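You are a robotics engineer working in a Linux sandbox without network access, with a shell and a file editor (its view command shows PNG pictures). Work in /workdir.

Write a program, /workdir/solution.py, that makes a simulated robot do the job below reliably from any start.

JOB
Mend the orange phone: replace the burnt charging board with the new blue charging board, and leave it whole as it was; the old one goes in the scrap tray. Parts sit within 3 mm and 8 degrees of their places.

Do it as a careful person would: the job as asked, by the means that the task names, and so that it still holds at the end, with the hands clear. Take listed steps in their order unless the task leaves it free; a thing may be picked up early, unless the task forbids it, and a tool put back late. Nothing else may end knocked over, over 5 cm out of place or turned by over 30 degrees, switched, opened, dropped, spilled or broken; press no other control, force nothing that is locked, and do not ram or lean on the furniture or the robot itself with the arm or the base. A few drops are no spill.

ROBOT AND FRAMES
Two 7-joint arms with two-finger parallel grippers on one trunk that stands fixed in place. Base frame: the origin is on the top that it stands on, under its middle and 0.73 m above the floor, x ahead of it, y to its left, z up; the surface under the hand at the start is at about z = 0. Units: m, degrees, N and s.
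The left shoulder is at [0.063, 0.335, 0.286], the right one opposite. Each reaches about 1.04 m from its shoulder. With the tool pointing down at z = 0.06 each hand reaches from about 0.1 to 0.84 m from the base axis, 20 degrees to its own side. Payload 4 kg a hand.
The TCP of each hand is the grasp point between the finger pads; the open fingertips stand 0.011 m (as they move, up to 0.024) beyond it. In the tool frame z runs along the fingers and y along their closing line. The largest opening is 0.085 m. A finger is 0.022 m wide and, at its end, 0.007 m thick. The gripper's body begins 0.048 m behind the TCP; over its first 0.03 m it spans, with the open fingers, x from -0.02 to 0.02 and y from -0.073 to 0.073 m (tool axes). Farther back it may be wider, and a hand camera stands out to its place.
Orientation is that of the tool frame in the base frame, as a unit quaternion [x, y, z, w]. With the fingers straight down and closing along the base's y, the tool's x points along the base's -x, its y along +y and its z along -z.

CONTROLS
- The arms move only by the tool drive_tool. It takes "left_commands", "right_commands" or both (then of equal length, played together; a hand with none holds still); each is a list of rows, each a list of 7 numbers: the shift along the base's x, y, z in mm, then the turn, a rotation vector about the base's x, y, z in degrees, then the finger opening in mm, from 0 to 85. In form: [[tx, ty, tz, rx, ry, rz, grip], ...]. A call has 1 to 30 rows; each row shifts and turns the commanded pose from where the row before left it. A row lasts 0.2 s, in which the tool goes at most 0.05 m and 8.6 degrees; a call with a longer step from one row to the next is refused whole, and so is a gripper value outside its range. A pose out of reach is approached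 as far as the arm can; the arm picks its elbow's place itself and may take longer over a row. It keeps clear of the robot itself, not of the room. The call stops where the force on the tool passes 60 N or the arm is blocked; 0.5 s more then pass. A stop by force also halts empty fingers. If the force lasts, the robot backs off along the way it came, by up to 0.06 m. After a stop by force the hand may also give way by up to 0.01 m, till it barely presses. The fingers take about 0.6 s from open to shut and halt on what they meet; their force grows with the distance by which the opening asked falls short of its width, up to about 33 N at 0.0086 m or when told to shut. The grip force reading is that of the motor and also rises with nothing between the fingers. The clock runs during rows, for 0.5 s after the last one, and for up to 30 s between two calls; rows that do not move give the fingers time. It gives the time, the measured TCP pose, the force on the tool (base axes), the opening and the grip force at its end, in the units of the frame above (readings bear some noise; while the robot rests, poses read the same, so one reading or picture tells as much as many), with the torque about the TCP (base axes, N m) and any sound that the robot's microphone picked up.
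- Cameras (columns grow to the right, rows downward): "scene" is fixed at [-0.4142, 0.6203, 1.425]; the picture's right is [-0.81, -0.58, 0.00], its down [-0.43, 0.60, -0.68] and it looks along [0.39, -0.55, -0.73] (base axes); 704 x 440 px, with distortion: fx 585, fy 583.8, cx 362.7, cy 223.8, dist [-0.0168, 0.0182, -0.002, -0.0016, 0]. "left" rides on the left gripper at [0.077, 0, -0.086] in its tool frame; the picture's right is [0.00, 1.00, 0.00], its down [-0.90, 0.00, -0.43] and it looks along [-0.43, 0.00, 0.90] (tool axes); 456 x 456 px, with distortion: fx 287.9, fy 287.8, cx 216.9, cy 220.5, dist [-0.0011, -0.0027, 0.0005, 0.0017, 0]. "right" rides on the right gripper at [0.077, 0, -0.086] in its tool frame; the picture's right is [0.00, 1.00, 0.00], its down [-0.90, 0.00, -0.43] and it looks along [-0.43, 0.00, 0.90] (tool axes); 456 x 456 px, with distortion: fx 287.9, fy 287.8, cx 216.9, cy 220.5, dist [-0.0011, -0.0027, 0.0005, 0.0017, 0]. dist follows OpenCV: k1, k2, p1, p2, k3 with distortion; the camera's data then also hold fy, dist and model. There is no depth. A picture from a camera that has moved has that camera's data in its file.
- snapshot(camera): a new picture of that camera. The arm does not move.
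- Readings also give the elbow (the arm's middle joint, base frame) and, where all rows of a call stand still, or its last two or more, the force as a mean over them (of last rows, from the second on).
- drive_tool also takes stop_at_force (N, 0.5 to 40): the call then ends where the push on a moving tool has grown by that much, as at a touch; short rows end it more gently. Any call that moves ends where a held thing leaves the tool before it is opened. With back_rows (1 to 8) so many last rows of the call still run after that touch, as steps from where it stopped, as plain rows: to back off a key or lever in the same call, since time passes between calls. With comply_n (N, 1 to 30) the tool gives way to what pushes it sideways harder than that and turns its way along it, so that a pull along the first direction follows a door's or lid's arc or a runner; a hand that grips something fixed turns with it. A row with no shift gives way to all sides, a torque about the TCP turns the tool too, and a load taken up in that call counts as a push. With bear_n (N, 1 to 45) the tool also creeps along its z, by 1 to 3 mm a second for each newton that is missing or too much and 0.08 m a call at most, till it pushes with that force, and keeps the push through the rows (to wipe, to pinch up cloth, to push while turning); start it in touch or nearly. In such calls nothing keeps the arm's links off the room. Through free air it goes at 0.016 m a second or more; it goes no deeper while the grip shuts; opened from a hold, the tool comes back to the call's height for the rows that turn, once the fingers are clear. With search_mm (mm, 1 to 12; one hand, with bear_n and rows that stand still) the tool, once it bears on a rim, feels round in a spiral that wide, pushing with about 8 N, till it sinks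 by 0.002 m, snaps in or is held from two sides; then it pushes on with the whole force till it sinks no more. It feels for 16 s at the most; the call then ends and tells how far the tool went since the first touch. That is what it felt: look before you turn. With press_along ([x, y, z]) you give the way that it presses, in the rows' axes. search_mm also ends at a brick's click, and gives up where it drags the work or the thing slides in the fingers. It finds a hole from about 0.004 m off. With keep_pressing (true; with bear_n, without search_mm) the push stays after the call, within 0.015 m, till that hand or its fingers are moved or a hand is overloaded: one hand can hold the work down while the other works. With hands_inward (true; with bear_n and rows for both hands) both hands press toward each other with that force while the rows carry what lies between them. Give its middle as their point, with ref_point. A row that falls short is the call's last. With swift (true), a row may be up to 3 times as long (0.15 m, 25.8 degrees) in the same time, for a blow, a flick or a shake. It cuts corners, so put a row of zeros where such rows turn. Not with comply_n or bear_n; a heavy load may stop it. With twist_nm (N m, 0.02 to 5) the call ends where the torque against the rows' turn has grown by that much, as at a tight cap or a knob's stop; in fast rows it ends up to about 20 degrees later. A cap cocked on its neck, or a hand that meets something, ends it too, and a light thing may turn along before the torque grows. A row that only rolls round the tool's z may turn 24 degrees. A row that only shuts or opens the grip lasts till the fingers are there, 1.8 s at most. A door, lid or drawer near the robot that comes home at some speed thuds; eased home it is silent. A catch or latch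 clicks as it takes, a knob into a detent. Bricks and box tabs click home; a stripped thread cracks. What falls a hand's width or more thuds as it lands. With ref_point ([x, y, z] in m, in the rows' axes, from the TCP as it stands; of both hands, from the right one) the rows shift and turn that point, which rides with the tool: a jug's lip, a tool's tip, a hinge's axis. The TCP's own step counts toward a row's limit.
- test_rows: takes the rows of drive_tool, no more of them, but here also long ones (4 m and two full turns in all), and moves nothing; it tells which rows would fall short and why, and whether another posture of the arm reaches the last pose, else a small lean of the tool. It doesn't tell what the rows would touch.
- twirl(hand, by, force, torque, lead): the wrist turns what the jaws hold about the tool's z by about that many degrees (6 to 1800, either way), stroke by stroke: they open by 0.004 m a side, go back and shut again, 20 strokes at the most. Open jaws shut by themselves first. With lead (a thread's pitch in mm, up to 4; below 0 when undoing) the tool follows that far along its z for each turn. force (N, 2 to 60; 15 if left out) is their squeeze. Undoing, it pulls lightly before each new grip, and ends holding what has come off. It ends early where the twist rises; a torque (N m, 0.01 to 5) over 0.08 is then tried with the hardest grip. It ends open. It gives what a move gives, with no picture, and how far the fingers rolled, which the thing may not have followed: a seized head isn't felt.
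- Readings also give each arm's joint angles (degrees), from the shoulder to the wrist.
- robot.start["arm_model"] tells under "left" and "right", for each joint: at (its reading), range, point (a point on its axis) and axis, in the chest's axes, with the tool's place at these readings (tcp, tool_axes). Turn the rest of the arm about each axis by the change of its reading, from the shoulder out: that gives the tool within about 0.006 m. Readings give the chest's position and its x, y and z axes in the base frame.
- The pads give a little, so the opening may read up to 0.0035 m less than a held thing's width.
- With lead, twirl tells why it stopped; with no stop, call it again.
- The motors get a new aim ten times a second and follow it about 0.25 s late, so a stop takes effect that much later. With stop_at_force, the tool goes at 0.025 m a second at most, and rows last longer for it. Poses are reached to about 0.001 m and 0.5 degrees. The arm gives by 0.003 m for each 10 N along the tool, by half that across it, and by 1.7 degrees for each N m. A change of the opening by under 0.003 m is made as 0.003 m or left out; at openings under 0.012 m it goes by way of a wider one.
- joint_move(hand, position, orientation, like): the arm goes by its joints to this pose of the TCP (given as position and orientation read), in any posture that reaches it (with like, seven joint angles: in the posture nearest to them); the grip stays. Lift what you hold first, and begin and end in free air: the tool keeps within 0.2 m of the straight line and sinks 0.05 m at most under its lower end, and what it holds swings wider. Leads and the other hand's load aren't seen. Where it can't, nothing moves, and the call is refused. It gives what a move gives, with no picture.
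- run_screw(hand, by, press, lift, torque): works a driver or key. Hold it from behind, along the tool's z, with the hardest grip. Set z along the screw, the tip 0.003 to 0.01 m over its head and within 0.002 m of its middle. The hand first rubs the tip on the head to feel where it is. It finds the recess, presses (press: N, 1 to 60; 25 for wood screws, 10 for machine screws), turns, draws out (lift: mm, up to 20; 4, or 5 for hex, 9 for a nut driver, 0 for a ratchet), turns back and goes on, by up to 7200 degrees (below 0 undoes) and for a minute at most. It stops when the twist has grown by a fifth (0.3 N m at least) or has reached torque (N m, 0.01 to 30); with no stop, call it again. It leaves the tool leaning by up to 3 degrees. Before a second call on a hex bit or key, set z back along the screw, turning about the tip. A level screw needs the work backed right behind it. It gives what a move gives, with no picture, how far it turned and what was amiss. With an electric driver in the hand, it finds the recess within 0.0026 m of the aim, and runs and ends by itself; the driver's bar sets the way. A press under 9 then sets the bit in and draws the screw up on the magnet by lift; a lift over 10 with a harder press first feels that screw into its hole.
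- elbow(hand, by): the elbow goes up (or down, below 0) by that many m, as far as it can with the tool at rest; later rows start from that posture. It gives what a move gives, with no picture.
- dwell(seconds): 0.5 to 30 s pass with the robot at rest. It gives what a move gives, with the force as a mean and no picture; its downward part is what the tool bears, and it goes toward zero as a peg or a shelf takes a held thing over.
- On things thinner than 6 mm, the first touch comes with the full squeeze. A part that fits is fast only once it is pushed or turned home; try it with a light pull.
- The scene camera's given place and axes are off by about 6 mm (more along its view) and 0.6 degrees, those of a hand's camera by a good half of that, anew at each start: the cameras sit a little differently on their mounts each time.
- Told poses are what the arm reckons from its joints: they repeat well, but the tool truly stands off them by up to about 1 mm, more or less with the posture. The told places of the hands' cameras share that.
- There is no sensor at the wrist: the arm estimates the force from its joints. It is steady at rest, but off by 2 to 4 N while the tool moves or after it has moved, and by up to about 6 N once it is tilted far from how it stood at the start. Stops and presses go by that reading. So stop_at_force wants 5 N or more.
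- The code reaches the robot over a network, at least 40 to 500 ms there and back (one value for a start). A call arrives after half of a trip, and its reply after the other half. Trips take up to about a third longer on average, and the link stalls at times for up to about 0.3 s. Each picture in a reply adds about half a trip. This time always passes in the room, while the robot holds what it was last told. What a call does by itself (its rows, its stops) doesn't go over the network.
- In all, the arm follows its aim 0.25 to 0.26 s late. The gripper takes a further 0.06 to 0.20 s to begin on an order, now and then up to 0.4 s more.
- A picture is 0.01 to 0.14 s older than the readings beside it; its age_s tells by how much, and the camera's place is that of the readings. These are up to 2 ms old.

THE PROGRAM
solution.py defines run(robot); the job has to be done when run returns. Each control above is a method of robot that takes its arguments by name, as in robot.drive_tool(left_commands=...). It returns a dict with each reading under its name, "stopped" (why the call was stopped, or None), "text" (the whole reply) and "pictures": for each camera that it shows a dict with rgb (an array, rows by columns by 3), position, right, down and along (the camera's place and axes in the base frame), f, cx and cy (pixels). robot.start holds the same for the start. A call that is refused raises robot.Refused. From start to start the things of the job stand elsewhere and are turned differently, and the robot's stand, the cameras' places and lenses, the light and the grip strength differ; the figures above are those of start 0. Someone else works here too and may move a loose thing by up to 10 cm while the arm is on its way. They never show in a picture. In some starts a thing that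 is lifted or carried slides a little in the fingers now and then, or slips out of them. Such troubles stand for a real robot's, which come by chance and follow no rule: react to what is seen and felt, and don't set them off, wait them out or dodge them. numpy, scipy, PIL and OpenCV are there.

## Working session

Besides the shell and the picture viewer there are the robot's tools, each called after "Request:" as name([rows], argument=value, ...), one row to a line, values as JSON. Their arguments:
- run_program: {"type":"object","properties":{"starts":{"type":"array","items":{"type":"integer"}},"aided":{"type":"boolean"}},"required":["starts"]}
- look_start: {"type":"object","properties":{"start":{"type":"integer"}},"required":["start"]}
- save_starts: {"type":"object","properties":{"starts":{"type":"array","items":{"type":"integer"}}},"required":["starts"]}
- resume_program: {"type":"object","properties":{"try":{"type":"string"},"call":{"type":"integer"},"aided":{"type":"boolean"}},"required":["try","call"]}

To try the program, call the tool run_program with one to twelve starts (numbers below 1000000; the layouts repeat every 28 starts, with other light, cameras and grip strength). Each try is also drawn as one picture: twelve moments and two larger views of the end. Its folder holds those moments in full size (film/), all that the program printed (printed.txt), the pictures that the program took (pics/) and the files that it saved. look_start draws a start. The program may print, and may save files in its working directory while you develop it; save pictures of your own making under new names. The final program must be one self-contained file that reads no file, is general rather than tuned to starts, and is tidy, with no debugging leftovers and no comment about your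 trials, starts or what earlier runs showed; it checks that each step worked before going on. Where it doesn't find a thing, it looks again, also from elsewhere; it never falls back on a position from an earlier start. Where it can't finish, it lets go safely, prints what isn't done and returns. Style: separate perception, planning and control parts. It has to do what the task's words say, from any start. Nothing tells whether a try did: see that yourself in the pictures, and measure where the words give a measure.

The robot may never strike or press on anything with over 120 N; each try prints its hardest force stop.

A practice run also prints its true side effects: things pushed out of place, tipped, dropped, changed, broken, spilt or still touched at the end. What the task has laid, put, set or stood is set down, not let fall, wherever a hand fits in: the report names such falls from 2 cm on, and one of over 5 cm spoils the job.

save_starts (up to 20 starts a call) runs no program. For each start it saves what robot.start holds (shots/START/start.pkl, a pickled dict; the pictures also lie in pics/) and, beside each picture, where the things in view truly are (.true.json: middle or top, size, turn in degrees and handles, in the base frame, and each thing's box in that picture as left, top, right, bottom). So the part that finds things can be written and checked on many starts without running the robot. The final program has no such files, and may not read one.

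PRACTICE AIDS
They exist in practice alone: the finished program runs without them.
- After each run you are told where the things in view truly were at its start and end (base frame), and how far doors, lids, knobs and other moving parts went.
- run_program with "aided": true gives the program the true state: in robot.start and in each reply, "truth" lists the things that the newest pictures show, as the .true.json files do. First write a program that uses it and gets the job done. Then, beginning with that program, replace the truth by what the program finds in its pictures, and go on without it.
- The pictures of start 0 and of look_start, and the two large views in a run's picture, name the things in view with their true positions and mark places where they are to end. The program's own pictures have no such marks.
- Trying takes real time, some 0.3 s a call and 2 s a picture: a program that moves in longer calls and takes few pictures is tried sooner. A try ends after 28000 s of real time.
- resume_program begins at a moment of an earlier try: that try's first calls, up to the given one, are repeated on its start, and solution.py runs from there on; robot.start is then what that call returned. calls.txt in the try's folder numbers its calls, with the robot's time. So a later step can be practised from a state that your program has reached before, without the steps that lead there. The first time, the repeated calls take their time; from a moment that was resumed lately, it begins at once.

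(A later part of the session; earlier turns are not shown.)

```bash
cd /workdir && ls && cat build.sh && wc -l src/*.py && cat src/z_hook.py
```

```text
__pycache__
build.sh
exp1.py
exp2.py
exp3.py
exp4.py
exp5.py
exp6.py
exp7.py
exp8.py
lib0.py
lib1.py
pics
runs
shots
solution.py
src
start0
tmp
cd /workdir; if [ "$1" = final ]; then cat src/[a-f]_*.py > solution.py; else cat src/[a-f]_*.py src/z_hook.py > solution.py; fi; python -m py_compile solution.py && python -m pyflakes solution.py 2>/dev/null; wc -l solution.py
  125 src/a_geometry.py
  167 src/b_shapes.py
  364 src/c_vision.py
  186 src/d_plan.py
  119 src/e_control.py
  433 src/f_job.py
  106 src/z_hook.py
 1500 total


# ---- development hook (not part of the final program) ----
import pickle as _pk, sys as _sys
np.set_printoptions(precision=2, suppress=True, linewidth=200)
_S = {"n": 0, "calls": 0, "repair": None}
_log = open("log.txt", "w", buffering=1)
def _L(*a): print(*(str(x).replace("array", "").replace("; the commanded pose now lies on the row's line, as far along as the tool got", "") for x in a), file=_log)
def _pp(T): return None if T is None else np.r_[T[:3, 3], Rotation.from_matrix(T[:3, :3]).as_euler('ZYX', degrees=True)]
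def _stack():
    f, out = _sys._getframe(2), []
    while f:
        if f.f_code.co_name not in ('run', 'persist', '_w', '<module>', '_drive') and f.f_code.co_filename == _stack.__code__.co_filename: out.append(f.f_code.co_name)
        f = f.f_back
    return '/'.join(out[::-1])
def _look(self):
    r = self.robot.snapshot(camera=self.side); picture = r["pictures"][self.side]; _S["calls"] += 1
    R = _S["repair"]; _S["n"] += 1
    _pk.dump(dict(pic=picture, told=self.pose @ self.camera, tool=self.pose, opening=self.opening, truth=r.get("truth"), tag=_stack(), mount=self.mount.error,
                  phone=R.phone, places=dict(R.places), held=R.held and R.held.name, hold=R.hold, first_hold=R.first_hold, step=_S.get("step")), open(f"v{_S['n']:03d}.pkl", "wb"))
    _L(f"  VIEW {_S['n']} call {_S['calls']} {_stack()}")
    return View(picture, self.pose @ self.camera, self.mount, [Solid(self.pose, finger_boxes(self.opening))])
Arm.look = _look
_read0 = Arm._read
def _read(self, reply):
    _read0(self, reply)
    extra = [l for l in reply["text"].split("\n") if not l.startswith(("left_", "right_", "chest", "clock", "left joints", "right joints", "stopped"))]
    if hasattr(self, "aim"):
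        _S["calls"] += 1
        _L(f"    {_S['calls']} t{reply['clock']:.0f} {_stack()} p{self.pose[:3,3].round(1)} h{heading_of(self.pose):.1f} F{self.force} o{self.opening:.1f}", (reply["stopped"] or "").replace("(left hand): the force on the tool changed by as much as was asked", "F"), extra or "")
Arm._read = _read
def _wrap(name, show):
    f = getattr(Repair, name)
    def _w(self, *a, **k):
        _S["repair"] = self
        if name == "persist": _S["step"] = (a[0].__name__, a[1] and a[1][0].name); _L("STEP", *_S["step"])
        try: out = f(self, *a, **k)
        except Failure as e:
            if not getattr(e, "told", 0): e.told = 1; _L("  !! FAIL", name, e)
            raise
        if show: _L("  >>", name, show(self, a, out))
        return out
    _w.__name__ = name
    setattr(Repair, name, _w)
_wrap("persist", None)
for _n in ("take_out", "scrap", "put_in", "put_aside"): _wrap(_n, None)
_wrap("measure_phone", lambda s, a, o: (_pp(s.phone), _pp(s.arm.mount.error)))
_wrap("inspect", lambda s, a, o: (a[0].name, _pp(o), "seat", None if o is None else _pp(inverse(a[0].seat_in(s.phone)) @ o)))
_wrap("search_view", lambda s, a, o: (a[0].name, _pp(o)))
_wrap("free_spot", lambda s, a, o: (a[0].name, _pp(o)))
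_wrap("measure_hold", lambda s, a, o: (s.held.name, _pp(s.grip.pose @ s.hold)))
_wrap("release", None)
_wrap("draw_clear", lambda s, a, o: ("## DRAG", a[0].name, _pp(a[1]), _pp(s.places[a[0].name])[:2]))
_wrap("press_home", lambda s, a, o: o)
_can0 = Arm.can_reach
def _can(self, poses):
    r = _can0(self, poses); _S["calls"] += 1
    if not r: _L("     cannot reach", _pp(poses[-1]))
    return r
Arm.can_reach = _can
_merit0 = believable
def believable(s):
    _L("     merit", None if s is None else f"{s.score:.2f} {s.seen:.2f}", _stack().split('/')[-1]); return _merit0(s)

_wrap("pick", lambda s, a, o: (a[0].name, o, a[1].tips, a[1].heading))
# stress test: let go of things on purpose
DROP_CHANCE = 0.55
import random as _rnd
_drive0 = Arm._drive
def _drive(self, steps, guard=None):
    R = _S["repair"]; tag = _stack()
    if "rng" not in _S: _S["rng"] = _rnd.Random(int(abs(self.robot.start["pictures"]["scene"]["rgb"].astype(int).sum())) + DROP_SEED)
    if R and R.held and self.width == 0 and tag.endswith("carry/move") and ("lift" not in tag or _S["rng"].random() < 0.35) and "turn_over" not in tag and 2 < len(steps) <= 28 and R.held.name.split()[0] in DROP_PARTS and _S.setdefault("drops", {}).get(_S["step"], 0) < DROP_MAX and _S["rng"].random() < DROP_CHANCE:
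        k = _S["rng"].randrange(0, len(steps) - 2); _S["drops"][_S["step"]] = _S["drops"].get(_S["step"], 0) + 1
        steps = steps[:k + 3]
        reply = self.robot.drive_tool(left_commands=[[*map(float, s), 0.0 if i < k else R.grip.width + 3.5] for i, s in enumerate(steps)] + [[0] * 6 + [R.grip.width + 3.5]] * 2)
        self._read(reply)
        for s in steps: self.aim = advanced(self.aim, s)
        if reply["stopped"]: self.aim = self.pose
        _L("  ## FORCED DROP", R.held.name, _pp(self.pose @ R.hold))
        _drive0(self, [np.zeros(6)] * 5)
        return False
    return _drive0(self, steps, guard)
Arm._drive = _drive
DROP_SEED, DROP_MAX, DROP_PARTS = 0, 1, ("back", "battery", "speaker")

FLIP, DRAG = False, False
def _flip(self, part):
    G1, G2 = Grip((-2, 0, 7.9), 42, 10, lean=40), Grip((20, 0, 22.5), 42, 10, lean=-66)
    self.fetch(part, self.locate(part)); self.set_down(self.spot_for_held(self.grip, G1), 3)
    pose = self.locate(part)
    if not self.pick(part, G1, pose): _L("  ## NO FLIP"); return
    spot = self.free_spot(part, {G2})
    if spot is None: _L("  ## NO FLIP"); return
    self.set_down(spot @ G2.pose @ self.hold, 5); self.places[part.name] = spot @ make_pose(turn=(0, 0, 180))
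    _L("  ## FLIPPED")
_steps0 = Repair.steps
def _steps(self):
    s = _steps0(self)
    if FLIP: s.insert(5, ("flip", _flip.__get__(self), (SPEAKER_PART,)))
    if DRAG: s[5:] = [("drag", _drag.__get__(self), (p,)) for p in (SPEAKER_PART, BATTERY_PART, COVER_PART, SPEAKER_PART)]
    return s
def _drag(self, part):
    pose = self.locate(part); self.draw_clear(part, pose); want = self.places[part.name]
    now = self.locate(part); _L("  ## DRAG", part.name, _pp(want) - _pp(pose), _pp(now) - _pp(pose))
Repair.steps = _steps
```

```bash
cd /workdir && cat src/a_geometry.py src/b_shapes.py
```

```text
"""Mend the orange phone: open it, swap its charging board, and close it again.

The left arm does the work and its hand camera does the measuring.
Lengths are in mm, angles in degrees, forces in N; a pose is a 4 x 4 matrix.
"""
from collections import namedtuple
from dataclasses import dataclass, replace
from itertools import chain, product

import cv2
import numpy as np
from scipy.spatial.transform import Rotation


class Failure(Exception):
    """A step that cannot be finished."""


class Mishap(Failure):
    """A step that went wrong in a way that another go may mend."""


# ----------------------------------------------------------------------------
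# Geometry
# ----------------------------------------------------------------------------

UP = np.array((0.0, 0.0, 1.0))


def make_pose(shift=(0, 0, 0), turn=(0, 0, 0)):
    pose = np.eye(4)
    pose[:3, :3] = Rotation.from_rotvec(turn, degrees=True).as_matrix()
    pose[:3, 3] = shift
    return pose


def flat_pose(x, y, z, yaw):
    return make_pose((x, y, z), (0, 0, yaw))


def inverse(pose):
    return np.linalg.inv(pose)


def transform(pose, points):
    return np.asarray(points, float) @ pose[:3, :3].T + pose[:3, 3]


def shifted(pose, x=0.0, y=0.0, z=0.0):
    """The pose moved along the base's axes."""
    return make_pose((x, y, z)) @ pose


def at_height(pose, z):
    return shifted(pose, z=z - pose[2, 3])


def yaw_of(pose):
    return np.degrees(np.arctan2(pose[1, 0], pose[0, 0]))


def heading_of(tool):
    """The tool's yaw, unwrapped so that a turn between two headings never winds the wrist up."""
    return (yaw_of(tool) + 200) % 360 - 200


def tilt_of(pose):
    return np.degrees(np.arccos(min(1.0, abs(pose[2, 2]))))


def levelled(pose, z=None):
    return flat_pose(*pose[:2, 3], pose[2, 3] if z is None else z, yaw_of(pose))


def difference(goal, start):
    """Shift and rotation vector, in the base's axes, that lead from start to goal."""
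    turn = Rotation.from_matrix(goal[:3, :3] @ start[:3, :3].T).as_rotvec(degrees=True)
    return np.concatenate([goal[:3, 3] - start[:3, 3], turn])


def advanced(pose, step):
    """The pose after a step such as difference() gives."""
    result = make_pose(pose[:3, 3] + step[:3], step[3:6])
    result[:3, :3] = result[:3, :3] @ pose[:3, :3]
    return result


def gap(a, b):
    """Distance and angle between two poses."""
    step = difference(a, b)
    return np.linalg.norm(step[:3]), np.linalg.norm(step[3:])


def tool_pose(point, heading, lean=0.0):
    """The tool pointing down with its camera toward the heading, and leaning that way."""
    return (flat_pose(*point, heading) @ make_pose(turn=(0, lean, 0))
            @ make_pose(turn=(180, 0, 0)))


def legs(start, goal):
    """The steps between two tool poses. The hand turns far only upright, and the way the wrist allows."""
    poses, turn = [start, goal], heading_of(goal) - heading_of(start)
    if abs(turn) > (20 if max(tilt_of(start), tilt_of(goal)) > 20 else 150):
        height = max(start[2, 3], goal[2, 3])
        poses[1:1] = [tool_pose((*(start + share * (goal - start))[:2, 3], height), heading_of(start) + share * turn)
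                      for share in (0, 0.5, 1)]
    return [difference(end, beginning) for beginning, end in zip(poses, poses[1:])]


def finger_reach(opening):
    """How far the fingertips stand beyond the TCP; they swing on a linkage."""
    return np.sqrt(57.15 ** 2 - (opening / 2 - 5) ** 2) - 32.7


def finger_boxes(opening):
    """The room that the gripper takes in the tool frame, as (x0, x1, y0, y1, z0, z1)."""
    tip, pad = finger_reach(opening), opening / 2
    one_side = [(-12, 12, pad - 0.7, pad + 8.5, tip - 40, tip + 1),
                (-15, 15, pad + 5, pad + 16, tip - 60, tip - 17),
                (-20, 20, pad + 3, pad + 30, tip - 70, tip - 33),
                (-20, 20, pad + 20, 75, -80, tip - 42)]
    other_side = [(x0, x1, -y1, -y0, z0, z1) for x0, x1, y0, y1, z0, z1 in one_side]
    return one_side + other_side + [(-20, 20, -45, 45, -120, -48)]


# ----------------------------------------------------------------------------
# Perception: what the things look like
# ----------------------------------------------------------------------------

# The way in which the colour changes on entering an outline.
ANY, WARMER, BLUER, DARKER, LIGHTER = range(5)
CONTRASTS = np.array([(0, 0, 0), (0.7, 0, -0.7), (-0.7, 0, 0.7), (-0.58,) * 3, (0.58,) * 3])

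# Ranges of log(red / green), log(green / blue) and brightness against the picture's median.
COLOURS = {
    "orange": ((0.48, 1.2), (0.38, 1.4), (0.35, 3.0)),
    "amber": ((0.2, 0.75), (0.22, 1.5), (0.3, 3.0)),
    "yellow": ((0.0, 0.48), (0.48, 2.5), (0.6, 4.0)),
    "tan": ((-0.03, 0.33), (0.08, 0.5), (0.15, 2.0)),
    "blue": ((-1.4, 0.0), (-1.2, -0.12), (0.15, 2.2)),
    "charred": ((-0.12, 0.3), (-0.12, 0.3), (0.1, 1.4)),
    "dark": ((-0.15, 0.2), (-0.18, 0.2), (0.0, 1.05)),
    "grey": ((-0.17, 0.2), (-0.18, 0.18), (0.25, 1.8)),
    "metal": ((-0.17, 0.2), (-0.18, 0.2), (0.3, 6.0)),
    "white": ((-0.15, 0.2), (-0.12, 0.22), (0.9, 6.0)),
}


def outline(x0, x1, y0, y1, top, contrast, foot=None, corner=1.5, sides="xXyY", pitch=2.5):
    """Samples on the sides of a level rectangle, as rows of x, y, z, outward normal, foot, contrast.

    Where a side faces the camera, the thing's silhouette runs at the height of its foot.
    A foot of NaN leaves such sides out. Sides x and y are the low ones, X and Y the high ones.
    """
    def spread(low, high):
        return np.linspace(low + corner, high - corner, max(3, int((high - low) / pitch)))

    foot = top if foot is None else foot
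    rows = {"x": [(x0, y, top, -1, 0) for y in spread(y0, y1)],
            "X": [(x1, y, top, 1, 0) for y in spread(y0, y1)],
            "y": [(x, y0, top, 0, -1) for x in spread(x0, x1)],
            "Y": [(x, y1, top, 0, 1) for x in spread(x0, x1)]}
    return [(*row, foot, contrast) for side in sides for row in rows[side]]


def circle(x, y, z, radius, contrast, count=12):
    angles = np.arange(count) * 2 * np.pi / count
    return [(x + radius * c, y + radius * s, z, c, s, z, contrast)
            for c, s in zip(np.cos(angles), np.sin(angles))]


def patch(colour, x0, x1, y0, y1, z):
    """Samples of a level rectangle of one colour."""
    def spread(low, high):
        return np.linspace(low, high, int(np.clip((high - low) / 3, 2, 8)))

    return colour, np.array([(x, y, z) for x in spread(x0, x1) for y in spread(y0, y1)])


class Shape:
    """A thing in its own frame, whose origin lies on its underside.

    The face is the height of its most telling level; the boxes are the room it takes.
    """

    def __init__(self, name, face, edges, patches, boxes):
        self.name, self.face, self.patches = name, face, patches
        self.edges, self.boxes = np.array(edges, float), np.array(boxes, float)
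        self.low, self.high = self.boxes[:, ::2].min(axis=0), self.boxes[:, 1::2].max(axis=0)

    def outside(self, pose, points):
        """How far points lie outside the thing's footprint."""
        local = transform(inverse(pose), points)[..., :2]
        return np.maximum(self.low[:2] - local, local - self.high[:2]).max(axis=-1)

    def lowest(self, pose):
        return transform(pose, [(x, y, box[4]) for box in self.boxes for x in box[:2] for y in box[2:4]])[:, 2].min()


NAN = float("nan")

JIG_EDGES = (outline(-92, 92, -45, 45, 9.8, BLUER, foot=0, corner=7, pitch=5)
             + outline(63, 75.7, -15.3, 15.3, 22.3, LIGHTER, foot=NAN, sides="yY"))
JIG_PATCHES = [patch("blue", -85, 85, 35, 41, 10), patch("blue", -85, 85, -41, -35, 10),
               patch("blue", 82, 88, -30, 30, 10)]
JIG_BOXES = [(-92, 92, -45, 45, 0, 9.8), (-75.7, 75.7, -15.3, 15.3, 0, 22.3),
             (-63, 63, -28, 28, 0, 25)]


def cover_edges(z):
    return (outline(-52, 27.9, -21.9, 21.9, z + 16.2, DARKER, corner=5)
            + circle(50.9, -13, z + 16.2, 6.5, DARKER)
            + outline(-62.9, 62.9, -27.9, 27.9, z + 15.6, WARMER, foot=NAN, corner=7, pitch=4))


def cover_patches(z):
    return [patch("dark", -48, 24, -18, 18, z + 16), patch("orange", 32, 60, -3, 24, z + 16),
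            patch("orange", -60, -55, -22, 22, z + 16), patch("orange", -50, 26, 24, 26, z + 16),
            patch("orange", -50, 26, -26, -24, z + 16)]


COVER = Shape("back cover", 16, cover_edges(0), cover_patches(0), [(-63, 63, -28, 28, 0, 16)])

CLOSED_PHONE = Shape("phone", 42, JIG_EDGES + cover_edges(26), JIG_PATCHES + cover_patches(26),
                     JIG_BOXES + [(-63, 63, -28, 28, 26, 42)])

OPEN_PHONE = Shape(
    "open phone", 26,
    JIG_EDGES + outline(46.9, 56.7, -1.9, 19.9, 32.4, LIGHTER, foot=NAN)
    + outline(31.7, 39.9, -14.1, 14.1, 26.3, DARKER)
    + outline(-15.5, 44, -19, 19, 26.1, LIGHTER, sides="x"),
    JIG_PATCHES,
    JIG_BOXES + [(-60, 60, 23, 25, 26, 29.5), (-60, 60, -25, -23, 26, 29.5),
                 (45, 60, -23, 23, 26, 29.5), (46.9, 56.7, -1.9, 19.9, 26, 32.4)])

BATTERY = Shape(
    "battery", 10,
    outline(13.8, 26.8, -19, 19, 10.1, WARMER)
    + outline(-29.7, 29.7, -20.9, 20.9, 9.8, LIGHTER, foot=NAN, corner=3),
    [patch("yellow", 15, 16.5, -17, 17, 10), patch("yellow", 24.3, 25.7, -17, 17, 10),
     patch("white", -27, 10, -19, -16, 10), patch("white", -27, 10, 16, 19, 10),
     patch("white", -27, 10, -12, 12, 10)],
    [(-30, 30, -21, 21, 0, 10)])

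SPEAKER = Shape(
    "speaker module", 12.3,
    outline(-8.8, 3.6, -13.2, 13.2, 12.3, DARKER)
    + outline(-25.4, 13.3, -20.9, 20.9, 12.2, ANY, foot=NAN, corner=3)
    + outline(14, 25.4, -12, 12, 1, ANY, sides="XyY"),
    [patch("grey", -23, -11, -18, 18, 12.3), patch("grey", 6, 11, -18, 18, 12.3),
     patch("grey", -8, 3, 15.5, 19, 12.3), patch("grey", -8, 3, -19, -15.5, 12.3),
     patch("amber", 18, 24, -10, 10, 1)],
    [(-7, 13.4, -21, 21, 0, 12.3), (-25.5, -7, -21, 21, 10, 12.3), (13.4, 25.6, -12.2, 12.2, 0, 0.6)])

OVERTURNED_SPEAKER = Shape(
    SPEAKER.name, 12.3,
    outline(-7, 13.3, -20.9, 20.9, 12.2, ANY, foot=NAN, corner=3, sides="XyY")
    + outline(-25.4, -9, -20.9, 20.9, 2.3, ANY, foot=0, corner=3, sides="xyY")
    + outline(14, 25.4, -12, 12, 12.2, WARMER, sides="XyY")
    + circle(3.3, -13, 12.3, 2.8, DARKER) + circle(3.3, 13, 12.3, 2.8, DARKER),
    [patch("grey", -5, 11, -7, 7, 12.3), patch("grey", -23, -15, -18, 18, 2.3),
     patch("amber", 16, 24, -10, 10, 12.3)],
    [(-7, 13.4, -21, 21, 0, 12.3), (-25.5, -7, -21, 21, 0, 2.3), (13.4, 25.6, -12.2, 12.2, 11.7, 12.3)])


def board_shape(name, contrast, foot, plate, socket):
    """A charging board with these colours of its plate and its socket."""
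    edge = dict(top=1.6, contrast=contrast, foot=foot, pitch=1.5)
    return Shape(
        name, 1.6,
        outline(-9.5, 9.5, -22, 22, corner=2, sides="XyY", **edge)
        + outline(-9.5, 9.5, 10, 22, sides="x", **edge) + outline(-9.5, 9.5, -22, -14, sides="x", **edge)
        + outline(-9.35, 4.35, -3.3, 9.45, 8.3, LIGHTER, sides="XY", pitch=1.5)
        + outline(-4, 4.35, -3.3, 9.45, 8.3, LIGHTER, sides="y", pitch=1.5),
        [patch(plate, 3, 8, 14, 20.5, 1.6), patch(plate, -8, -3, 14, 20.5, 1.6),
         patch(plate, 3, 8, -20.5, -15.5, 1.6), patch(plate, -8, -3, -20.5, -17, 1.6),
         patch(socket, -7.5, 2.5, -1.5, 7.5, 8.3)],
        [(-9.5, 9.5, -22, 22, 0, 1.6), (-9.35, 4.5, -3.3, 9.5, 0, 8.3), (-10, -4, -13, -5, 0, 4.5)])


NEW_BOARD = board_shape("new charging board", BLUER, 0.7, "blue", "metal")
BURNT_BOARD = board_shape("burnt charging board", DARKER, 0, "charred", "tan")

TRAY = Shape(
    "scrap tray", 17,
    outline(-49.8, 49.8, -39.8, 39.8, 17, BLUER, corner=10, pitch=4),
    [patch("metal", x, x + 28, y, y + 20, 15) for x in (-33, 5) for y in (-24, 4)],
    [(-50, 50, -40, 40, -1, -1)])

LOOSE_THINGS = {shape.name: shape for shape in (COVER, BATTERY, SPEAKER, NEW_BOARD, BURNT_BOARD, TRAY)}
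```

```bash
cd /workdir && cat src/c_vision.py
```

```text
# ----------------------------------------------------------------------------
# Perception: finding and measuring things in pictures
# ----------------------------------------------------------------------------

GAMMA = 1.5                 # pixel values to this power blur evenly across an edge
SURE = 0.65                 # the least merit of a sighting that is believed
Solid = namedtuple("Solid", "pose boxes")
Sighting = namedtuple("Sighting", "pose score seen")

# How far a fit may leave its first guess: shifts and turns along and about the thing's own axes.
LYING_FLAT = (6, 6, 0.15, 0.1, 0.1, 6)
LYING_ANYHOW = (6, 6, 4, 8, 8, 6)

# How far from its outlines, in pixels, a fit looks for edges, round by round.
NEAR, FAR = (4, 2.5, 2), (10, 6, 4, 2.5, 2)


def told_pose(picture):
    axes = np.array([picture["right"], picture["down"], picture["along"]], float).T
    return make_pose(1000 * np.array(picture["position"]), Rotation.from_matrix(axes).as_rotvec(degrees=True))


class Mount:
    """How a camera truly sits, against its told place."""

    def __init__(self):
        self.error = np.eye(4)


class View:
    """A picture with its camera, and the solids that stand in front of everything in it."""

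    def __init__(self, picture, told, mount, hiders=()):
        self.told, self.mount, self.hiders = told, mount, list(hiders)
        self.light = cv2.GaussianBlur(picture["rgb"].astype(np.float32) ** GAMMA, (0, 0), 0.6)
        self.brightness = np.median(picture["rgb"].mean(axis=2))
        self.size = np.array(self.light.shape[1::-1])
        self.focal = np.array([picture["f"], picture.get("fy", picture["f"])])
        self.centre = np.array([picture["cx"], picture["cy"]])
        self.distortion = picture.get("dist", (0,) * 5)

    @property
    def camera(self):
        return self.told @ self.mount.error

    def project(self, points):
        camera = self.camera
        local = (points - camera[:3, 3]) @ camera[:3, :3]
        depth = np.maximum(local[..., 2], 1e-3)
        x, y = np.clip(local[..., 0] / depth, -2, 2), np.clip(local[..., 1] / depth, -2, 2)
        k1, k2, p1, p2, k3 = self.distortion
        r2 = np.minimum(x * x + y * y, 2)
        radial = 1 + r2 * (k1 + r2 * (k2 + r2 * k3))
        bent = np.stack([x * radial + 2 * p1 * x * y + p2 * (r2 + 2 * x * x),
                         y * radial + 2 * p2 * x * y + p1 * (r2 + 2 * y * y)], axis=-1)
        return bent * self.focal + self.centre

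    def sample(self, pixels):
        """The colours at a two-dimensional array of pixels."""
        return cv2.remap(self.light, pixels.astype(np.float32), None, cv2.INTER_LINEAR,
                         borderMode=cv2.BORDER_REPLICATE) ** (1 / GAMMA)

    def shows(self, points, hiders=(), own=None):
        """Which points lie in the picture with nothing in front of them."""
        pixels = self.project(points)
        shown = np.all((pixels > 4) & (pixels < self.size - 5), axis=-1)
        solids = [(solid, 0.6) for solid in (*self.hiders, *hiders)] + ([(own, -0.3)] if own else [])
        for solid, margin in solids:
            back = inverse(solid.pose)
            start = transform(back, points)
            with np.errstate(divide="ignore", invalid="ignore"):
                pace = 1 / (transform(back, self.camera[:3, 3]) - start)
                for box in np.asarray(solid.boxes):
                    a, b = (box[::2] - margin - start) * pace, (box[1::2] + margin - start) * pace
                    enter, leave = np.minimum(a, b).max(axis=-1), np.maximum(a, b).min(axis=-1)
                    shown &= ~((enter < leave) & (leave > 0) & (enter < 1))
        return shown

    def likeness(self, colour, rgb):
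        """How well each of these pixel values fits a named colour, from 0 to 1."""
        log = np.log(rgb + 6)
        values = (log[..., 0] - log[..., 1], log[..., 1] - log[..., 2],
                  rgb.mean(axis=-1) / self.brightness)
        fit = 1
        for value, (low, high) in zip(values, COLOURS[colour]):
            fit = fit * np.clip(1 + np.minimum(value - low, high - value) / 0.08, 0, 1)
        return fit


class EdgeMatch:
    """The edges that one view shows near a shape's outlines, within a reach in pixels."""

    STEP = 0.25

    def __init__(self, view, shape, pose, reach, hiders):
        self.view = view
        points, normals = shape.edges[:, :3].copy(), np.pad(shape.edges[:, 3:5], ((0, 0), (0, 1)))
        sight = transform(inverse(pose), view.camera[:3, 3]) - points
        facing = (sight * normals).sum(axis=1) / np.linalg.norm(sight, axis=1)
        foot = shape.edges[:, 5]
        points[:, 2] = np.where((facing > 0) & ~np.isnan(foot), foot, points[:, 2])
        keep = ~(np.isnan(foot) & (facing > 0.02))
        self.expected = keep.sum()
        keep &= view.shows(transform(pose, points), hiders, Solid(pose, shape.boxes))
        self.index, self.points = np.flatnonzero(keep), points[keep]
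        self.found, self.clarity = np.zeros(len(self.points), bool), np.zeros(0)
        self.normals = self.targets = np.zeros((len(self.points), 2))
        if keep.any():
            self._search(pose, normals[keep], shape.edges[keep, 6].astype(int), reach)

    def _search(self, pose, normals, contrasts, reach):
        pixels = self.view.project(transform(pose, self.points))
        along = self.view.project(transform(pose, self.points + np.cross((0, 0, 0.1), normals))) - pixels
        along /= np.linalg.norm(along, axis=1, keepdims=True) + 1e-9
        self.normals = along[:, ::-1] * (-1, 1)
        offsets = np.arange(-reach - 1, reach + 1.01, self.STEP)
        line = pixels[:, None] + self.normals[:, None] * offsets[:, None]
        profile = sum(self.view.sample(line + side * along[:, None]) for side in (-1, 0, 1)) / 3
        light, level = profile ** GAMMA, profile.mean(axis=1, keepdims=True) + 5
        change = (light[:, :-6] - light[:, 6:]) / (GAMMA * level ** (GAMMA - 1) * self.view.brightness / 100)
        strength = np.where((contrasts == ANY)[:, None], np.linalg.norm(change, axis=2),
                            np.einsum("nkc,nc->nk", change, CONTRASTS[contrasts]))
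        before, middle, after = strength[:, :-2], strength[:, 1:-1], strength[:, 2:]
        offsets = offsets[4:-4]
        peaks = np.where((middle >= before) & (middle > after) & (middle > 3.5), middle, 0)
        merit = np.sqrt(peaks) * np.exp(-0.5 * (offsets / reach) ** 2)
        best = np.arange(len(merit)), merit.argmax(axis=1)
        bend = np.minimum(before[best] - 2 * middle[best] + after[best], -1e-6)
        offset = offsets[best[1]] + self.STEP * np.clip((before[best] - after[best]) / bend / 2, -1, 1)
        self.targets = pixels + self.normals * offset[:, None]
        self.found = merit[best] > 0
        self.clarity = np.clip((peaks[best] - 3) / 6, 0, 1)[self.found]

    def misses(self, pose):
        """How many pixels the shape's outlines lie off the edges found."""
        away = self.view.project(transform(pose, self.points)) - self.targets
        return (away * self.normals).sum(axis=1)[self.found]


def assess(shape, pose, views, hiders=()):
    """A sighting: how well outlines and colours agree with the views, and what share is in sight."""
    matches = [EdgeMatch(view, shape, pose, 2, hiders) for view in views]
    visible = sum(len(match.points) for match in matches)
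    agreeing = sum(match.clarity @ np.exp(-0.5 * match.misses(pose) ** 2) for match in matches)
    colours = []
    for view in views:
        for colour, points in shape.patches:
            points = transform(pose, points)
            points = points[view.shows(points, hiders, Solid(pose, shape.boxes))]
            if len(points) > 1:
                colours.append(view.likeness(colour, view.sample(view.project(points)[None])).mean())
    score = agreeing / max(visible, 20) * np.mean(colours) if colours else 0.0
    return Sighting(pose, score, visible / max(1, sum(match.expected for match in matches)))


def adjust(place, values, matches, slack):
    """The values, kept near zero, at which place(values) lies best on the matched edges.

    Edges that miss by much more than the slack, in pixels, count little.
    """
    def misses(trial):
        pose = place(trial)
        return np.concatenate([match.misses(pose) for match in matches]) / slack

    unit = np.eye(len(values))
    now = misses(values)
    slopes = np.stack([(misses(values + 0.01 * nudge) - now) / 0.01 for nudge in unit], axis=1)
    step, weights = np.zeros(len(values)), 1 / (1 + now ** 2 / 4)
    for _ in range(8):
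        weighted = slopes.T * weights
        step = -np.linalg.solve(weighted @ slopes + 2 * unit, weighted @ now + 2 * values)
        weights = 1 / (1 + (now + slopes @ step) ** 2 / 2) ** 2
    return values + step


def fit(shape, guess, views, leeway, hiders=(), reaches=NEAR):
    """Move a shape from a guessed pose onto its edges in the views."""
    def place(values):
        return guess @ make_pose(*np.split(values * leeway, 2))

    values = np.zeros(6)
    for reach in reaches:
        matches = [EdgeMatch(view, shape, place(values), reach, hiders) for view in views]
        values = adjust(place, values, matches, reach / 4)
    return assess(shape, place(values), views, hiders)


def merit(sighting):
    return sighting.score * min(1, sighting.seen / 0.6)


def believable(sighting):
    return sighting is not None and merit(sighting) > SURE


def measure(shape, guess, views, levels, hiders):
    """The best fit near a guess: level at one of these heights, unless another does clearly better."""
    def fit_level(pose):
        level = min(levels, key=lambda z: abs(z - pose[2, 3]))
        return fit(shape, levelled(pose, level), views, LYING_FLAT, hiders)

    free = max((fit(shape, guess, views, LYING_ANYHOW, hiders, reaches) for reaches in (NEAR, FAR)), key=merit)
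    level = max(fit_level(guess), fit_level(free.pose), key=merit)
    return level if merit(level) > merit(free) - 0.05 else free


def calibrate(shape, guess, views, poses):
    """Correct the camera's mount from views of a level thing at a known height.

    The poses are where each view alone shows the thing.
    """
    def place(values):
        shift, turn, mount_shift, mount_turn = np.split(values, 4)
        views[0].mount.error = make_pose(5 * mount_shift, 0.5 * mount_turn)
        return guess @ make_pose(shift * (20, 20, 0.1), turn * (0.05, 0.05, 5))

    values = np.zeros(12)
    for slacks in ((30, 10, 3, 1), (0.5,), (0.5,)):
        matches = [EdgeMatch(view, shape, pose, 2, ()) for view, pose in zip(views, poses)]
        for slack in slacks:
            values = adjust(place, values, matches, slack)
        poses = [place(values)] * len(views)
    return assess(shape, poses[0], views)


class TopView:
    """A view redrawn as seen from straight above, true for things at one height."""

    def __init__(self, view, centre, half, height, cell, hiders=()):
        steps = np.arange(-half, half, cell)
        self.x, self.y, self.cell = centre[0] + steps, centre[1] + steps, cell
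        self.points = np.stack(np.broadcast_arrays(self.x[:, None], self.y, height), axis=-1)
        self.rgb = view.sample(view.project(self.points))
        self.shown = view.shows(self.points, hiders)

    def edge_field(self, contrast):
        """Edges as complex numbers of size up to 1, at their outward normal's angle, or at
        twice that where the contrast may go either way."""
        image = cv2.GaussianBlur(np.log(self.rgb + 20), (0, 0), 0.8)
        slope = np.gradient(image, axis=0) + 1j * np.gradient(image, axis=1)
        if contrast == ANY:
            field, faint = (slope ** 2).sum(axis=2), 0.03 ** 2
        else:
            field, faint = -slope @ CONTRASTS[contrast], 0.02
        field *= self.shown / (np.abs(field) + faint)
        return cv2.GaussianBlur(field.real, (0, 0), 1) + 1j * cv2.GaussianBlur(field.imag, (0, 0), 1)


def candidates(shape, view, centre, half, base, hiders=(), count=5):
    """Rough poses at which a shape might lie level on a base height, the likeliest first."""
    length = (shape.high - shape.low).max()
    cell = 1.0 if length < 55 else 2.0
    tops = {z: TopView(view, centre, half + length / 2, base + z, cell, hiders)
            for z in {shape.face, *(points[0, 2] for _, points in shape.patches)}}
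    top = tops[shape.face]
    likeness = {(colour, z): view.likeness(colour, tops[z].rgb) * tops[z].shown
                for colour, z in {(colour, points[0, 2]) for colour, points in shape.patches}}
    edges = shape.edges[np.abs(shape.edges[:, 2] - shape.face) < 1]
    fields = {contrast: top.edge_field(contrast) for contrast in set(edges[:, 6].astype(int))}

    def gather(values, cells, points, turn, weights=1):
        offsets = turn * (points[:, 0] + 1j * points[:, 1]) / cell
        i = np.clip(cells[:, :1] + np.rint(offsets.real).astype(int), 0, len(top.x) - 1)
        j = np.clip(cells[:, 1:] + np.rint(offsets.imag).astype(int), 0, len(top.y) - 1)
        return (values[i, j] * weights).real

    window = np.ones((int(length / cell) | 1,) * 2, np.uint8)
    near = [cv2.dilate(np.uint8(values > 0.5), window) for values in likeness.values()]
    promising = np.argwhere(np.all(near, axis=0))
    best, best_yaw = np.zeros(top.shown.shape, np.float32), np.zeros(top.shown.shape)
    for yaw in range(0, 360, 5):
        turn, cells, colours = np.exp(1j * np.radians(yaw)), promising, np.ones(len(promising))
        for colour, points in shape.patches:
            colours = colours * (0.25 + 0.75 * gather(likeness[colour, points[0, 2]], cells,
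                                                      points[::1 + len(points) // 8], turn).mean(axis=1))
            cells, colours = cells[colours > 0.07], colours[colours > 0.07]
        support = 0
        for contrast, field in fields.items():
            some = edges[edges[:, 6] == contrast]
            normals = np.conj(turn * (some[:, 3] + 1j * some[:, 4])) ** (2 if contrast == ANY else 1)
            support += gather(field, cells, some, turn, normals).sum(axis=1) / len(edges)
        score = support * colours ** 0.5
        better = score > best[tuple(cells.T)]
        best[tuple(cells[better].T)], best_yaw[tuple(cells[better].T)] = score[better], yaw
    peaks = np.argwhere((best == cv2.dilate(best, np.ones((9, 9)))) & (best > 0.04))
    peaks = sorted(peaks, key=lambda peak: -best[tuple(peak)])[:count]
    return [flat_pose(top.x[i], top.y[j], base, best_yaw[i, j] + flip)
            for i, j in peaks for flip in (0, 180)]


def search(shape, view, centre, half, base, hiders=(), leeway=LYING_FLAT):
    """The best sighting of a shape within a square about a centre, or None."""
    sightings = [fit(shape, pose, [view], leeway, hiders)
                 for pose in candidates(shape, view, centre, half, base, hiders)]
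    if not sightings:
        return None
    best = max(sightings, key=merit)
    return max(best, fit(shape, best.pose, [view], leeway, hiders, FAR), key=merit)


def confirms(view, shape, pose, hiders):
    """Whether a close view bears out a pose. The speaker module looks much alike from both sides."""
    sighting = assess(shape, pose, [view], hiders)
    if shape is SPEAKER and merit(sighting) < 0.8:
        rival = search(OVERTURNED_SPEAKER, view, pose[:2, 3], 20, pose[2, 3], hiders, LYING_ANYHOW)
        if rival and merit(rival) > merit(sighting):
            return False
    return believable(sighting)


def search_phone(view, centre, half):
    """Where a view shows the closed phone, or None. The camera may sit well off its told place."""
    for offset in (0, -12, 12):
        sighting = search(CLOSED_PHONE, view, centre, half, centre[2] + offset, leeway=LYING_ANYHOW)
        if believable(sighting):
            return sighting.pose
    return None


def calibrate_on_phone(guess, views, least):
    """Correct the camera's mount on the phone, which so many views must show, and return its pose."""
    poses = [search_phone(view, guess[:3, 3], 30) for view in views]
    clear = [(view, pose) for view, pose in zip(views, poses) if pose is not None]
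    if len(clear) >= least:
        sighting = calibrate(CLOSED_PHONE, guess, *zip(*clear))
        if believable(sighting):
            return sighting.pose
    raise Mishap("the phone does not show clearly from close by")


class MatMap:
    """Where the table has shown the same bare mat as lies round the jig."""

    CELL = 3.0

    def __init__(self, view, phone):
        self.centre = phone[:3, 3]
        top, hue = self._hues(view, ())
        outside = OPEN_PHONE.outside(phone, top.points)
        self.hue = np.median(hue[top.shown & (outside > 8) & (outside < 30)], axis=0)
        self.points = top.points
        self.bare, self.usable = np.zeros_like(top.shown), np.ones_like(top.shown)

    def _hues(self, view, hiders):
        top = TopView(view, self.centre, 360, self.centre[2], self.CELL, hiders)
        log = np.log(top.rgb + 6)
        return top, log[..., :2] - log[..., 1:]

    def update(self, view, hiders):
        top, hue = self._hues(view, hiders)
        bare = cv2.medianBlur(np.uint8(np.all(np.abs(hue - self.hue) < (0.3, 0.2), axis=-1)), 3)
        sight = view.camera[:3, 3] - self.points
        steep = sight[..., 2] > 0.6 * np.linalg.norm(sight, axis=-1)
        self.bare = np.where(top.shown & steep, bare > 0, self.bare)

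    def within(self, pose, radius):
        return np.linalg.norm(self.points[..., :2] - pose[:2, 3], axis=-1) < radius

    def block(self, pose):
        self.usable &= ~self.within(pose, 5)

    def borders(self, pose):
        return self.bare[self.within(pose, 45)].mean() > 0.1
```

```bash
cd /workdir && cat src/d_plan.py src/e_control.py
```

```text
# ----------------------------------------------------------------------------
# Planning: how each part is held, and where it goes
# ----------------------------------------------------------------------------

CARRY_HEIGHT = 47           # of a carried part's underside; clears the open phone and all on the mat
HOVER_HEIGHT = 76           # of the empty tool; its fingertips clear the closed phone
SURVEY_HEIGHT = 250
TRANSIT_HEIGHT = 340        # clears the standing leaflets
PARKING = (280, -600, 400)  # where the right hand waits, out of the left arm's way
TRAY_FLOOR, BLOCK_TOP = 3.7, 14
HEADINGS = (-130, 120)      # what the left wrist can turn to
NEAREST_REACH = 130         # from the robot's axis
CLUTTER_HEIGHT = 80         # of what else stands about the mat
TURNS = (0, 90, -90, 45, -45, 22, -22, 68, -68, 113, -113)      # of a part on the mat, against the phone

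# Where the hand bulges, in the tool frame: knuckles, body, camera and wrist.
BULGES = [(0, 40, -25), (0, -40, -25), (-20, 0, -48), (-40, 0, -100), (90, 0, -86),
          (45, 0, -300), (-45, 0, -300)]


def room_ahead(tool):
    """How far the hand could go on along x before the leaflets, which lean back from the mat's far edge."""
    x, _, z = transform(tool, BULGES).T
    return (325 + 0.7 * z - x).min()


@dataclass(frozen=True)
class Grip:
    """A way to take a part, in the part's own frame."""

    tips: tuple             # the point between the fingertips
    width: float            # between the pads
    play: float             # extra opening while the fingers go round the part
    heading: float = 0
    lean: float = 0

    @property
    def pose(self):
        return tool_pose(self.tips, self.heading, self.lean) @ make_pose((0, 0, -finger_reach(self.width)))

    @property
    def leeway(self):
        """Between the pads a part tends only to sink and to swing about their closing line."""
        crosswise = self.heading % 180
        return np.array((0.5, 0.25, 2, 3, 0.4, 0.4) if crosswise else (0.3, 0.5, 2, 0.4, 4, 0.4))

    def suits_wrist(self, pose):
        return HEADINGS[0] <= heading_of(pose @ self.pose) <= HEADINGS[1]

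    def plumb(self, pose):
        """The same grip, with the tool as upright as the pads allow on a part at this pose."""
        ahead, _, up = (pose @ flat_pose(0, 0, 0, self.heading))[2, :3]
        return replace(self, lean=np.degrees(np.arctan2(ahead, up)))


@dataclass(frozen=True, eq=False)
class Part:
    shape: Shape
    seat: tuple             # its origin in the phone's frame
    engaged: float          # this near above its seat it can only be inside its guides
    grip: Grip              # the grip that there is room for in the phone
    other_grips: tuple      # for wherever it may fall
    snap: tuple = None      # where it is pressed home, if it is a snap fit

    @property
    def name(self):
        return self.shape.name

    def seat_in(self, phone):
        return phone @ make_pose(self.seat)

    def grips_on(self, pose):
        """The grips, either way round, that the wrist can turn to; the usual and safe ones first."""
        grips = [replace(grip, heading=grip.heading + turn)
                 for turn in (0, 180) for grip in (self.grip, *self.other_grips)]
        grips += [grip.plumb(pose) for grip in grips if abs(grip.plumb(pose).lean) > 6]
        return sorted((grip for grip in grips if grip.suits_wrist(pose)),
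                      key=lambda grip: room_ahead(pose @ grip.pose) < -15)


def board_part(shape, height):
    """A board is taken low down by its socket. The lean keeps the wrist off the other arm's base."""
    return Part(shape, (-48.2, 0, 26), 3.5, Grip((-2.4, 6.5, height), 13.9, 7, heading=90, lean=4.5),
                (Grip((-2.4, 9, 3), 13.9, 3.5, heading=90),))


COVER_PART = Part(COVER, (0, 0, 26), 2.3, Grip((0, 0, 2.5), 56, 11),
                  (Grip((35, 0, 4), 56, 7), Grip((-35, 0, 4), 56, 7)), snap=(0, 0, 16))
# With so little play, the fingertips come to rest on the phone's rim and not outside it.
BATTERY_PART = Part(BATTERY, (15, 0, 27.4), 2.1, Grip((0, 0, 2.6), 42, 4),
                    (Grip((0, 0, 2.6), 60, 8, heading=90), Grip((18, 0, 3), 42, 8), Grip((-18, 0, 3), 42, 8)))
SPEAKER_PART = Part(SPEAKER, (-31, 0, 26), 3, Grip((2, 0, 3.8), 42, 4),
                    (Grip((2, 0, 4), 42, 8), Grip((12, 0, 4), 42, 6), Grip((-8, 0, 4), 42, 6)), snap=(3, 0, 12.3))
BURNT_PART, NEW_PART = board_part(BURNT_BOARD, 3.1), board_part(NEW_BOARD, 3.6)
IN_THE_WAY = (COVER_PART, BATTERY_PART, SPEAKER_PART)

# The speaker module is chunky enough to roll over if it falls. Taken at a slant and stood on its
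# thin end, it tips back the right way up. The tipping grip is where the hand then stands.
OVERTURNED_PART = replace(SPEAKER_PART, shape=OVERTURNED_SPEAKER, grip=Grip((3, 0, 2), 42, 8),
                          other_grips=(Grip((9, 0, 3), 42, 4), Grip((-3, 0, 3), 42, 4)))
SLANTED_GRIP = Grip((-3, 0, 7.7), 42, 8, lean=38)
TIPPING_GRIP = Grip((20, 0, 23), 42, 8, lean=-48)


def lookouts(centre, height):
    """Tool poses from which the camera looks down on the table round a point."""
    for offset in ((0, 0), (-40, 70), (30, -70), (-60, -20)):
        yield tool_pose((*(np.array(centre) + offset), height), 0, -15)


def fitting(free, margin, pose, x0, x1, y0, y1):
    """The cells about which a rectangle, drawn in a pose's frame, lies on free cells with a margin."""
    corners = transform(pose, [(x0, y0, 0), (x1, y0, 0), (x1, y1, 0), (x0, y1, 0)])[:, 1::-1] / MatMap.CELL
    half = int(np.abs(corners).max() + margin / MatMap.CELL) + 2
    corners = np.int32(half + 0.5 + corners)
    kernel = cv2.fillConvexPoly(np.zeros((2 * half + 1,) * 2, np.float32), corners, 1)
    cv2.polylines(kernel, [corners], True, 1, thickness=round(2 * margin / MatMap.CELL))
    return cv2.filter2D(np.float32(~free), -1, kernel) < 0.5


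class MatPlanner:
    """Chooses where on the mat to lay a part, among low things given as (shape, pose) pairs.

    A load is a shape with the grips that there must be room for.
    """

    def __init__(self, phone, mat, things):
        self.phone, self.mat, self.things = phone, mat, things
        self.offered = {turn: np.linalg.norm(mat.points, axis=-1) < NEAREST_REACH for turn in TURNS}

    def spots(self, loads):
        """Poses for the first load, the best first; if at all possible they leave room for the rest."""
        for some in (loads, loads[:1]):
            while choice := self._choose(some):
                turn, spot = choice
                self.offered[turn] |= self.mat.within(spot, 25)
                yield spot

    def _choose(self, loads):
        anchors = transform(self.phone, [(0, 0, 0), (-300, 300, 0), (300, 300, 0), (-300, 0, 0), (300, 0, 0)])
        for margin, anchor in product((12, 9, 6, 3), anchors):
            choices, things = [], list(self.things)
            for shape, grips in loads:
                choices.append(self._nearest(shape, grips, anchor, margin, things))
                if choices[-1] is None:
                    break
                things.append((shape, choices[-1][1]))
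            else:
                return choices[0]
        return None

    def _nearest(self, shape, grips, anchor, margin, things):
        """The turn and pose nearest to an anchor with room for a shape, the fingers and the hand above."""
        points, (x0, y0, _), (x1, y1, _) = self.mat.points, shape.low, shape.high
        empty, low = self._room(things)
        best, least = None, np.inf
        for turn in TURNS:
            pose = flat_pose(0, 0, 0, yaw_of(self.phone) + turn)
            if not all(grip.suits_wrist(pose) for grip in grips):
                continue
            roomy = fitting(empty, margin, pose, x0, x1, y0, y1) & ~self.offered[turn]
            for grip in grips:
                hand, fingers = pose @ flat_pose(*grip.tips, grip.heading), grip.width / 2 + 14
                roomy &= fitting(empty, margin, hand, -12, 12, -fingers, fingers)
                roomy &= points[..., 0] < room_ahead(pose @ grip.pose)
                for x, y, z in transform(pose @ grip.pose, BULGES):
                    if z < CLUTTER_HEIGHT and roomy.any():
                        roomy &= fitting(low, margin, make_pose((x, y, 0)), -8, 8, -8, 8)
            costs = np.linalg.norm(points[roomy] - anchor, axis=1) + 60 * bool(turn)
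            if roomy.any() and costs.min() < least:
                best, least = (turn, shifted(pose, *points[roomy][costs.argmin()])), costs.min()
        return best

    def _room(self, things):
        """Where the mat is empty, and where nothing tall stands."""
        mat = self.mat
        outside = np.min([shape.outside(pose, mat.points) for shape, pose in things], axis=0)
        return mat.bare & mat.usable & (outside > 3), mat.bare | (outside < 35)

    def way_out(self, shape, pose):
        """The short shift that leaves a hemmed-in shape with the most room round it."""
        crowded = self.mat.points[~self._room(self.things)[0]]
        shifts = [transform(flat_pose(0, 0, 0, yaw), (20, 0, 0)) for yaw in range(0, 360, 30)]
        return min(shifts, key=lambda shift: np.clip(15 - shape.outside(pose, crowded - shift), 0, None).sum())


# ----------------------------------------------------------------------------
# Control: the arm
# ----------------------------------------------------------------------------

TOUCH_FORCE, BUMP_FORCE, PRESS_FORCE = 6, 8, 42


class Arm:
    """An arm with its gripper and hand camera. The aim is the pose last commanded."""

    def __init__(self, robot, side):
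        self.robot, self.side = robot, side
        self._read(robot.start)
        self.aim, self.width = self.pose, min(self.opening, 85)
        self.camera = inverse(self.pose) @ told_pose(robot.start["pictures"][side])
        self.mount = Mount()
        self.snaps = 0

    def _read(self, reply):
        turn = Rotation.from_quat(reply[f"{self.side}_orientation"]).as_rotvec(degrees=True)
        self.pose = make_pose(1000 * np.array(reply[f"{self.side}_position"]), turn)
        self.force = np.array(reply[f"{self.side}_ft_force"])
        self.opening = 1000 * reply[f"{self.side}_opening"]

    def _rows(self, steps):
        return {f"{self.side}_commands": [[*map(float, step), float(self.width)] for step in steps]}

    def _drive(self, steps, guard=None):
        """Run the steps, and tell whether they all ran."""
        options = {"stop_at_force": guard} if guard else {}
        for first in range(0, len(steps), 30):
            some = steps[first:first + 30]
            reply = self.robot.drive_tool(**self._rows(some), **options)
            self._read(reply)
            self.snaps += "snap" in reply["text"]
            if reply["stopped"] or "out of reach" in reply["text"]:
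                self.aim = self.pose
                return False
            for step in some:
                self.aim = advanced(self.aim, step)
        return True

    def move(self, goal, pace=25, guard=None):
        """Go straight to a pose, at a pace in mm a row, and tell whether nothing stopped the move."""
        steps = []
        for leg in legs(self.aim, goal):
            count = int(max(1, np.ceil(np.linalg.norm(leg[:3]) / pace), np.ceil(np.linalg.norm(leg[3:]) / 8)))
            steps += [leg / count] * count
        return self._drive(steps + [np.zeros(6)] * 2, guard)

    def can_reach(self, poses):
        """Whether the arm could go through these poses; it does not move."""
        steps = [leg for start, goal in zip([self.aim, *poses], poses) for leg in legs(start, goal)]
        return "fall short" not in self.robot.test_rows(**self._rows(steps))["text"]

    def reach(self, goal, pace=25):
        """Go to a pose through free air, and make sure of getting there."""
        for _ in range(2):
            self.move(goal, pace)
            distance, angle = gap(goal, self.pose)
            if distance < 3 and angle < 2:
                return
            self.aim = self.pose
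        raise Mishap("the hand did not get where it was sent")

    def rise(self, z, pace=10):
        if self.pose[2, 3] < z - 2:
            self.reach(at_height(self.aim, z), pace)

    def descend(self, goal, heights, up=UP):
        """Come down toward a pose in stages, and tell whether the way was clear.

        Each stage works off what friction in the joints has left over from the one before.
        """
        bias = np.zeros(6)
        for height in heights:
            stage = shifted(goal, *height * up)
            if not self.move(advanced(stage, bias), pace=4, guard=BUMP_FORCE):
                return False
            bias += np.clip(0.8 * difference(stage, self.pose), -2, 2)
        return True

    def lower(self, depth, up=UP):
        """Go down by a depth at most, and tell whether the hand touched something on the way."""
        before = self.force[2]
        finished = self.move(shifted(self.aim, *-depth * up), pace=1.5, guard=TOUCH_FORCE)
        return not finished or self.force[2] - before > TOUCH_FORCE

    def press(self):
        """Push straight down, harder and harder, until a catch snaps; then ease off."""
        touching, resting, snaps = self.aim, self.force.copy(), self.snaps
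        for _ in range(14):
            load = self.force - resting
            if self.snaps > snaps or load[2] > PRESS_FORCE:
                break
            self.move(shifted(self.aim, *np.clip(0.25 * load[:2], -2, 2), -3.5), pace=2)
        self.move(touching, pace=5)
        return self.snaps > snaps

    def slide(self, shift):
        """Move sideways while bearing lightly on what the fingers touch."""
        steps = [np.zeros(6)] * 3 + [np.pad(shift, (0, 3)) / 10] * 10 + [np.zeros(6)] * 2
        self._read(self.robot.drive_tool(**self._rows(steps), bear_n=TOUCH_FORCE))
        self.aim = self.pose

    def rest(self):
        self._drive([np.zeros(6)] * 3)

    def set_fingers(self, width):
        if width != self.width:
            self.width = width
            self.rest()

    def look(self):
        picture = self.robot.snapshot(camera=self.side)["pictures"][self.side]
        fingers = Solid(self.pose, finger_boxes(self.opening))
        return View(picture, self.pose @ self.camera, self.mount, [fingers])
```

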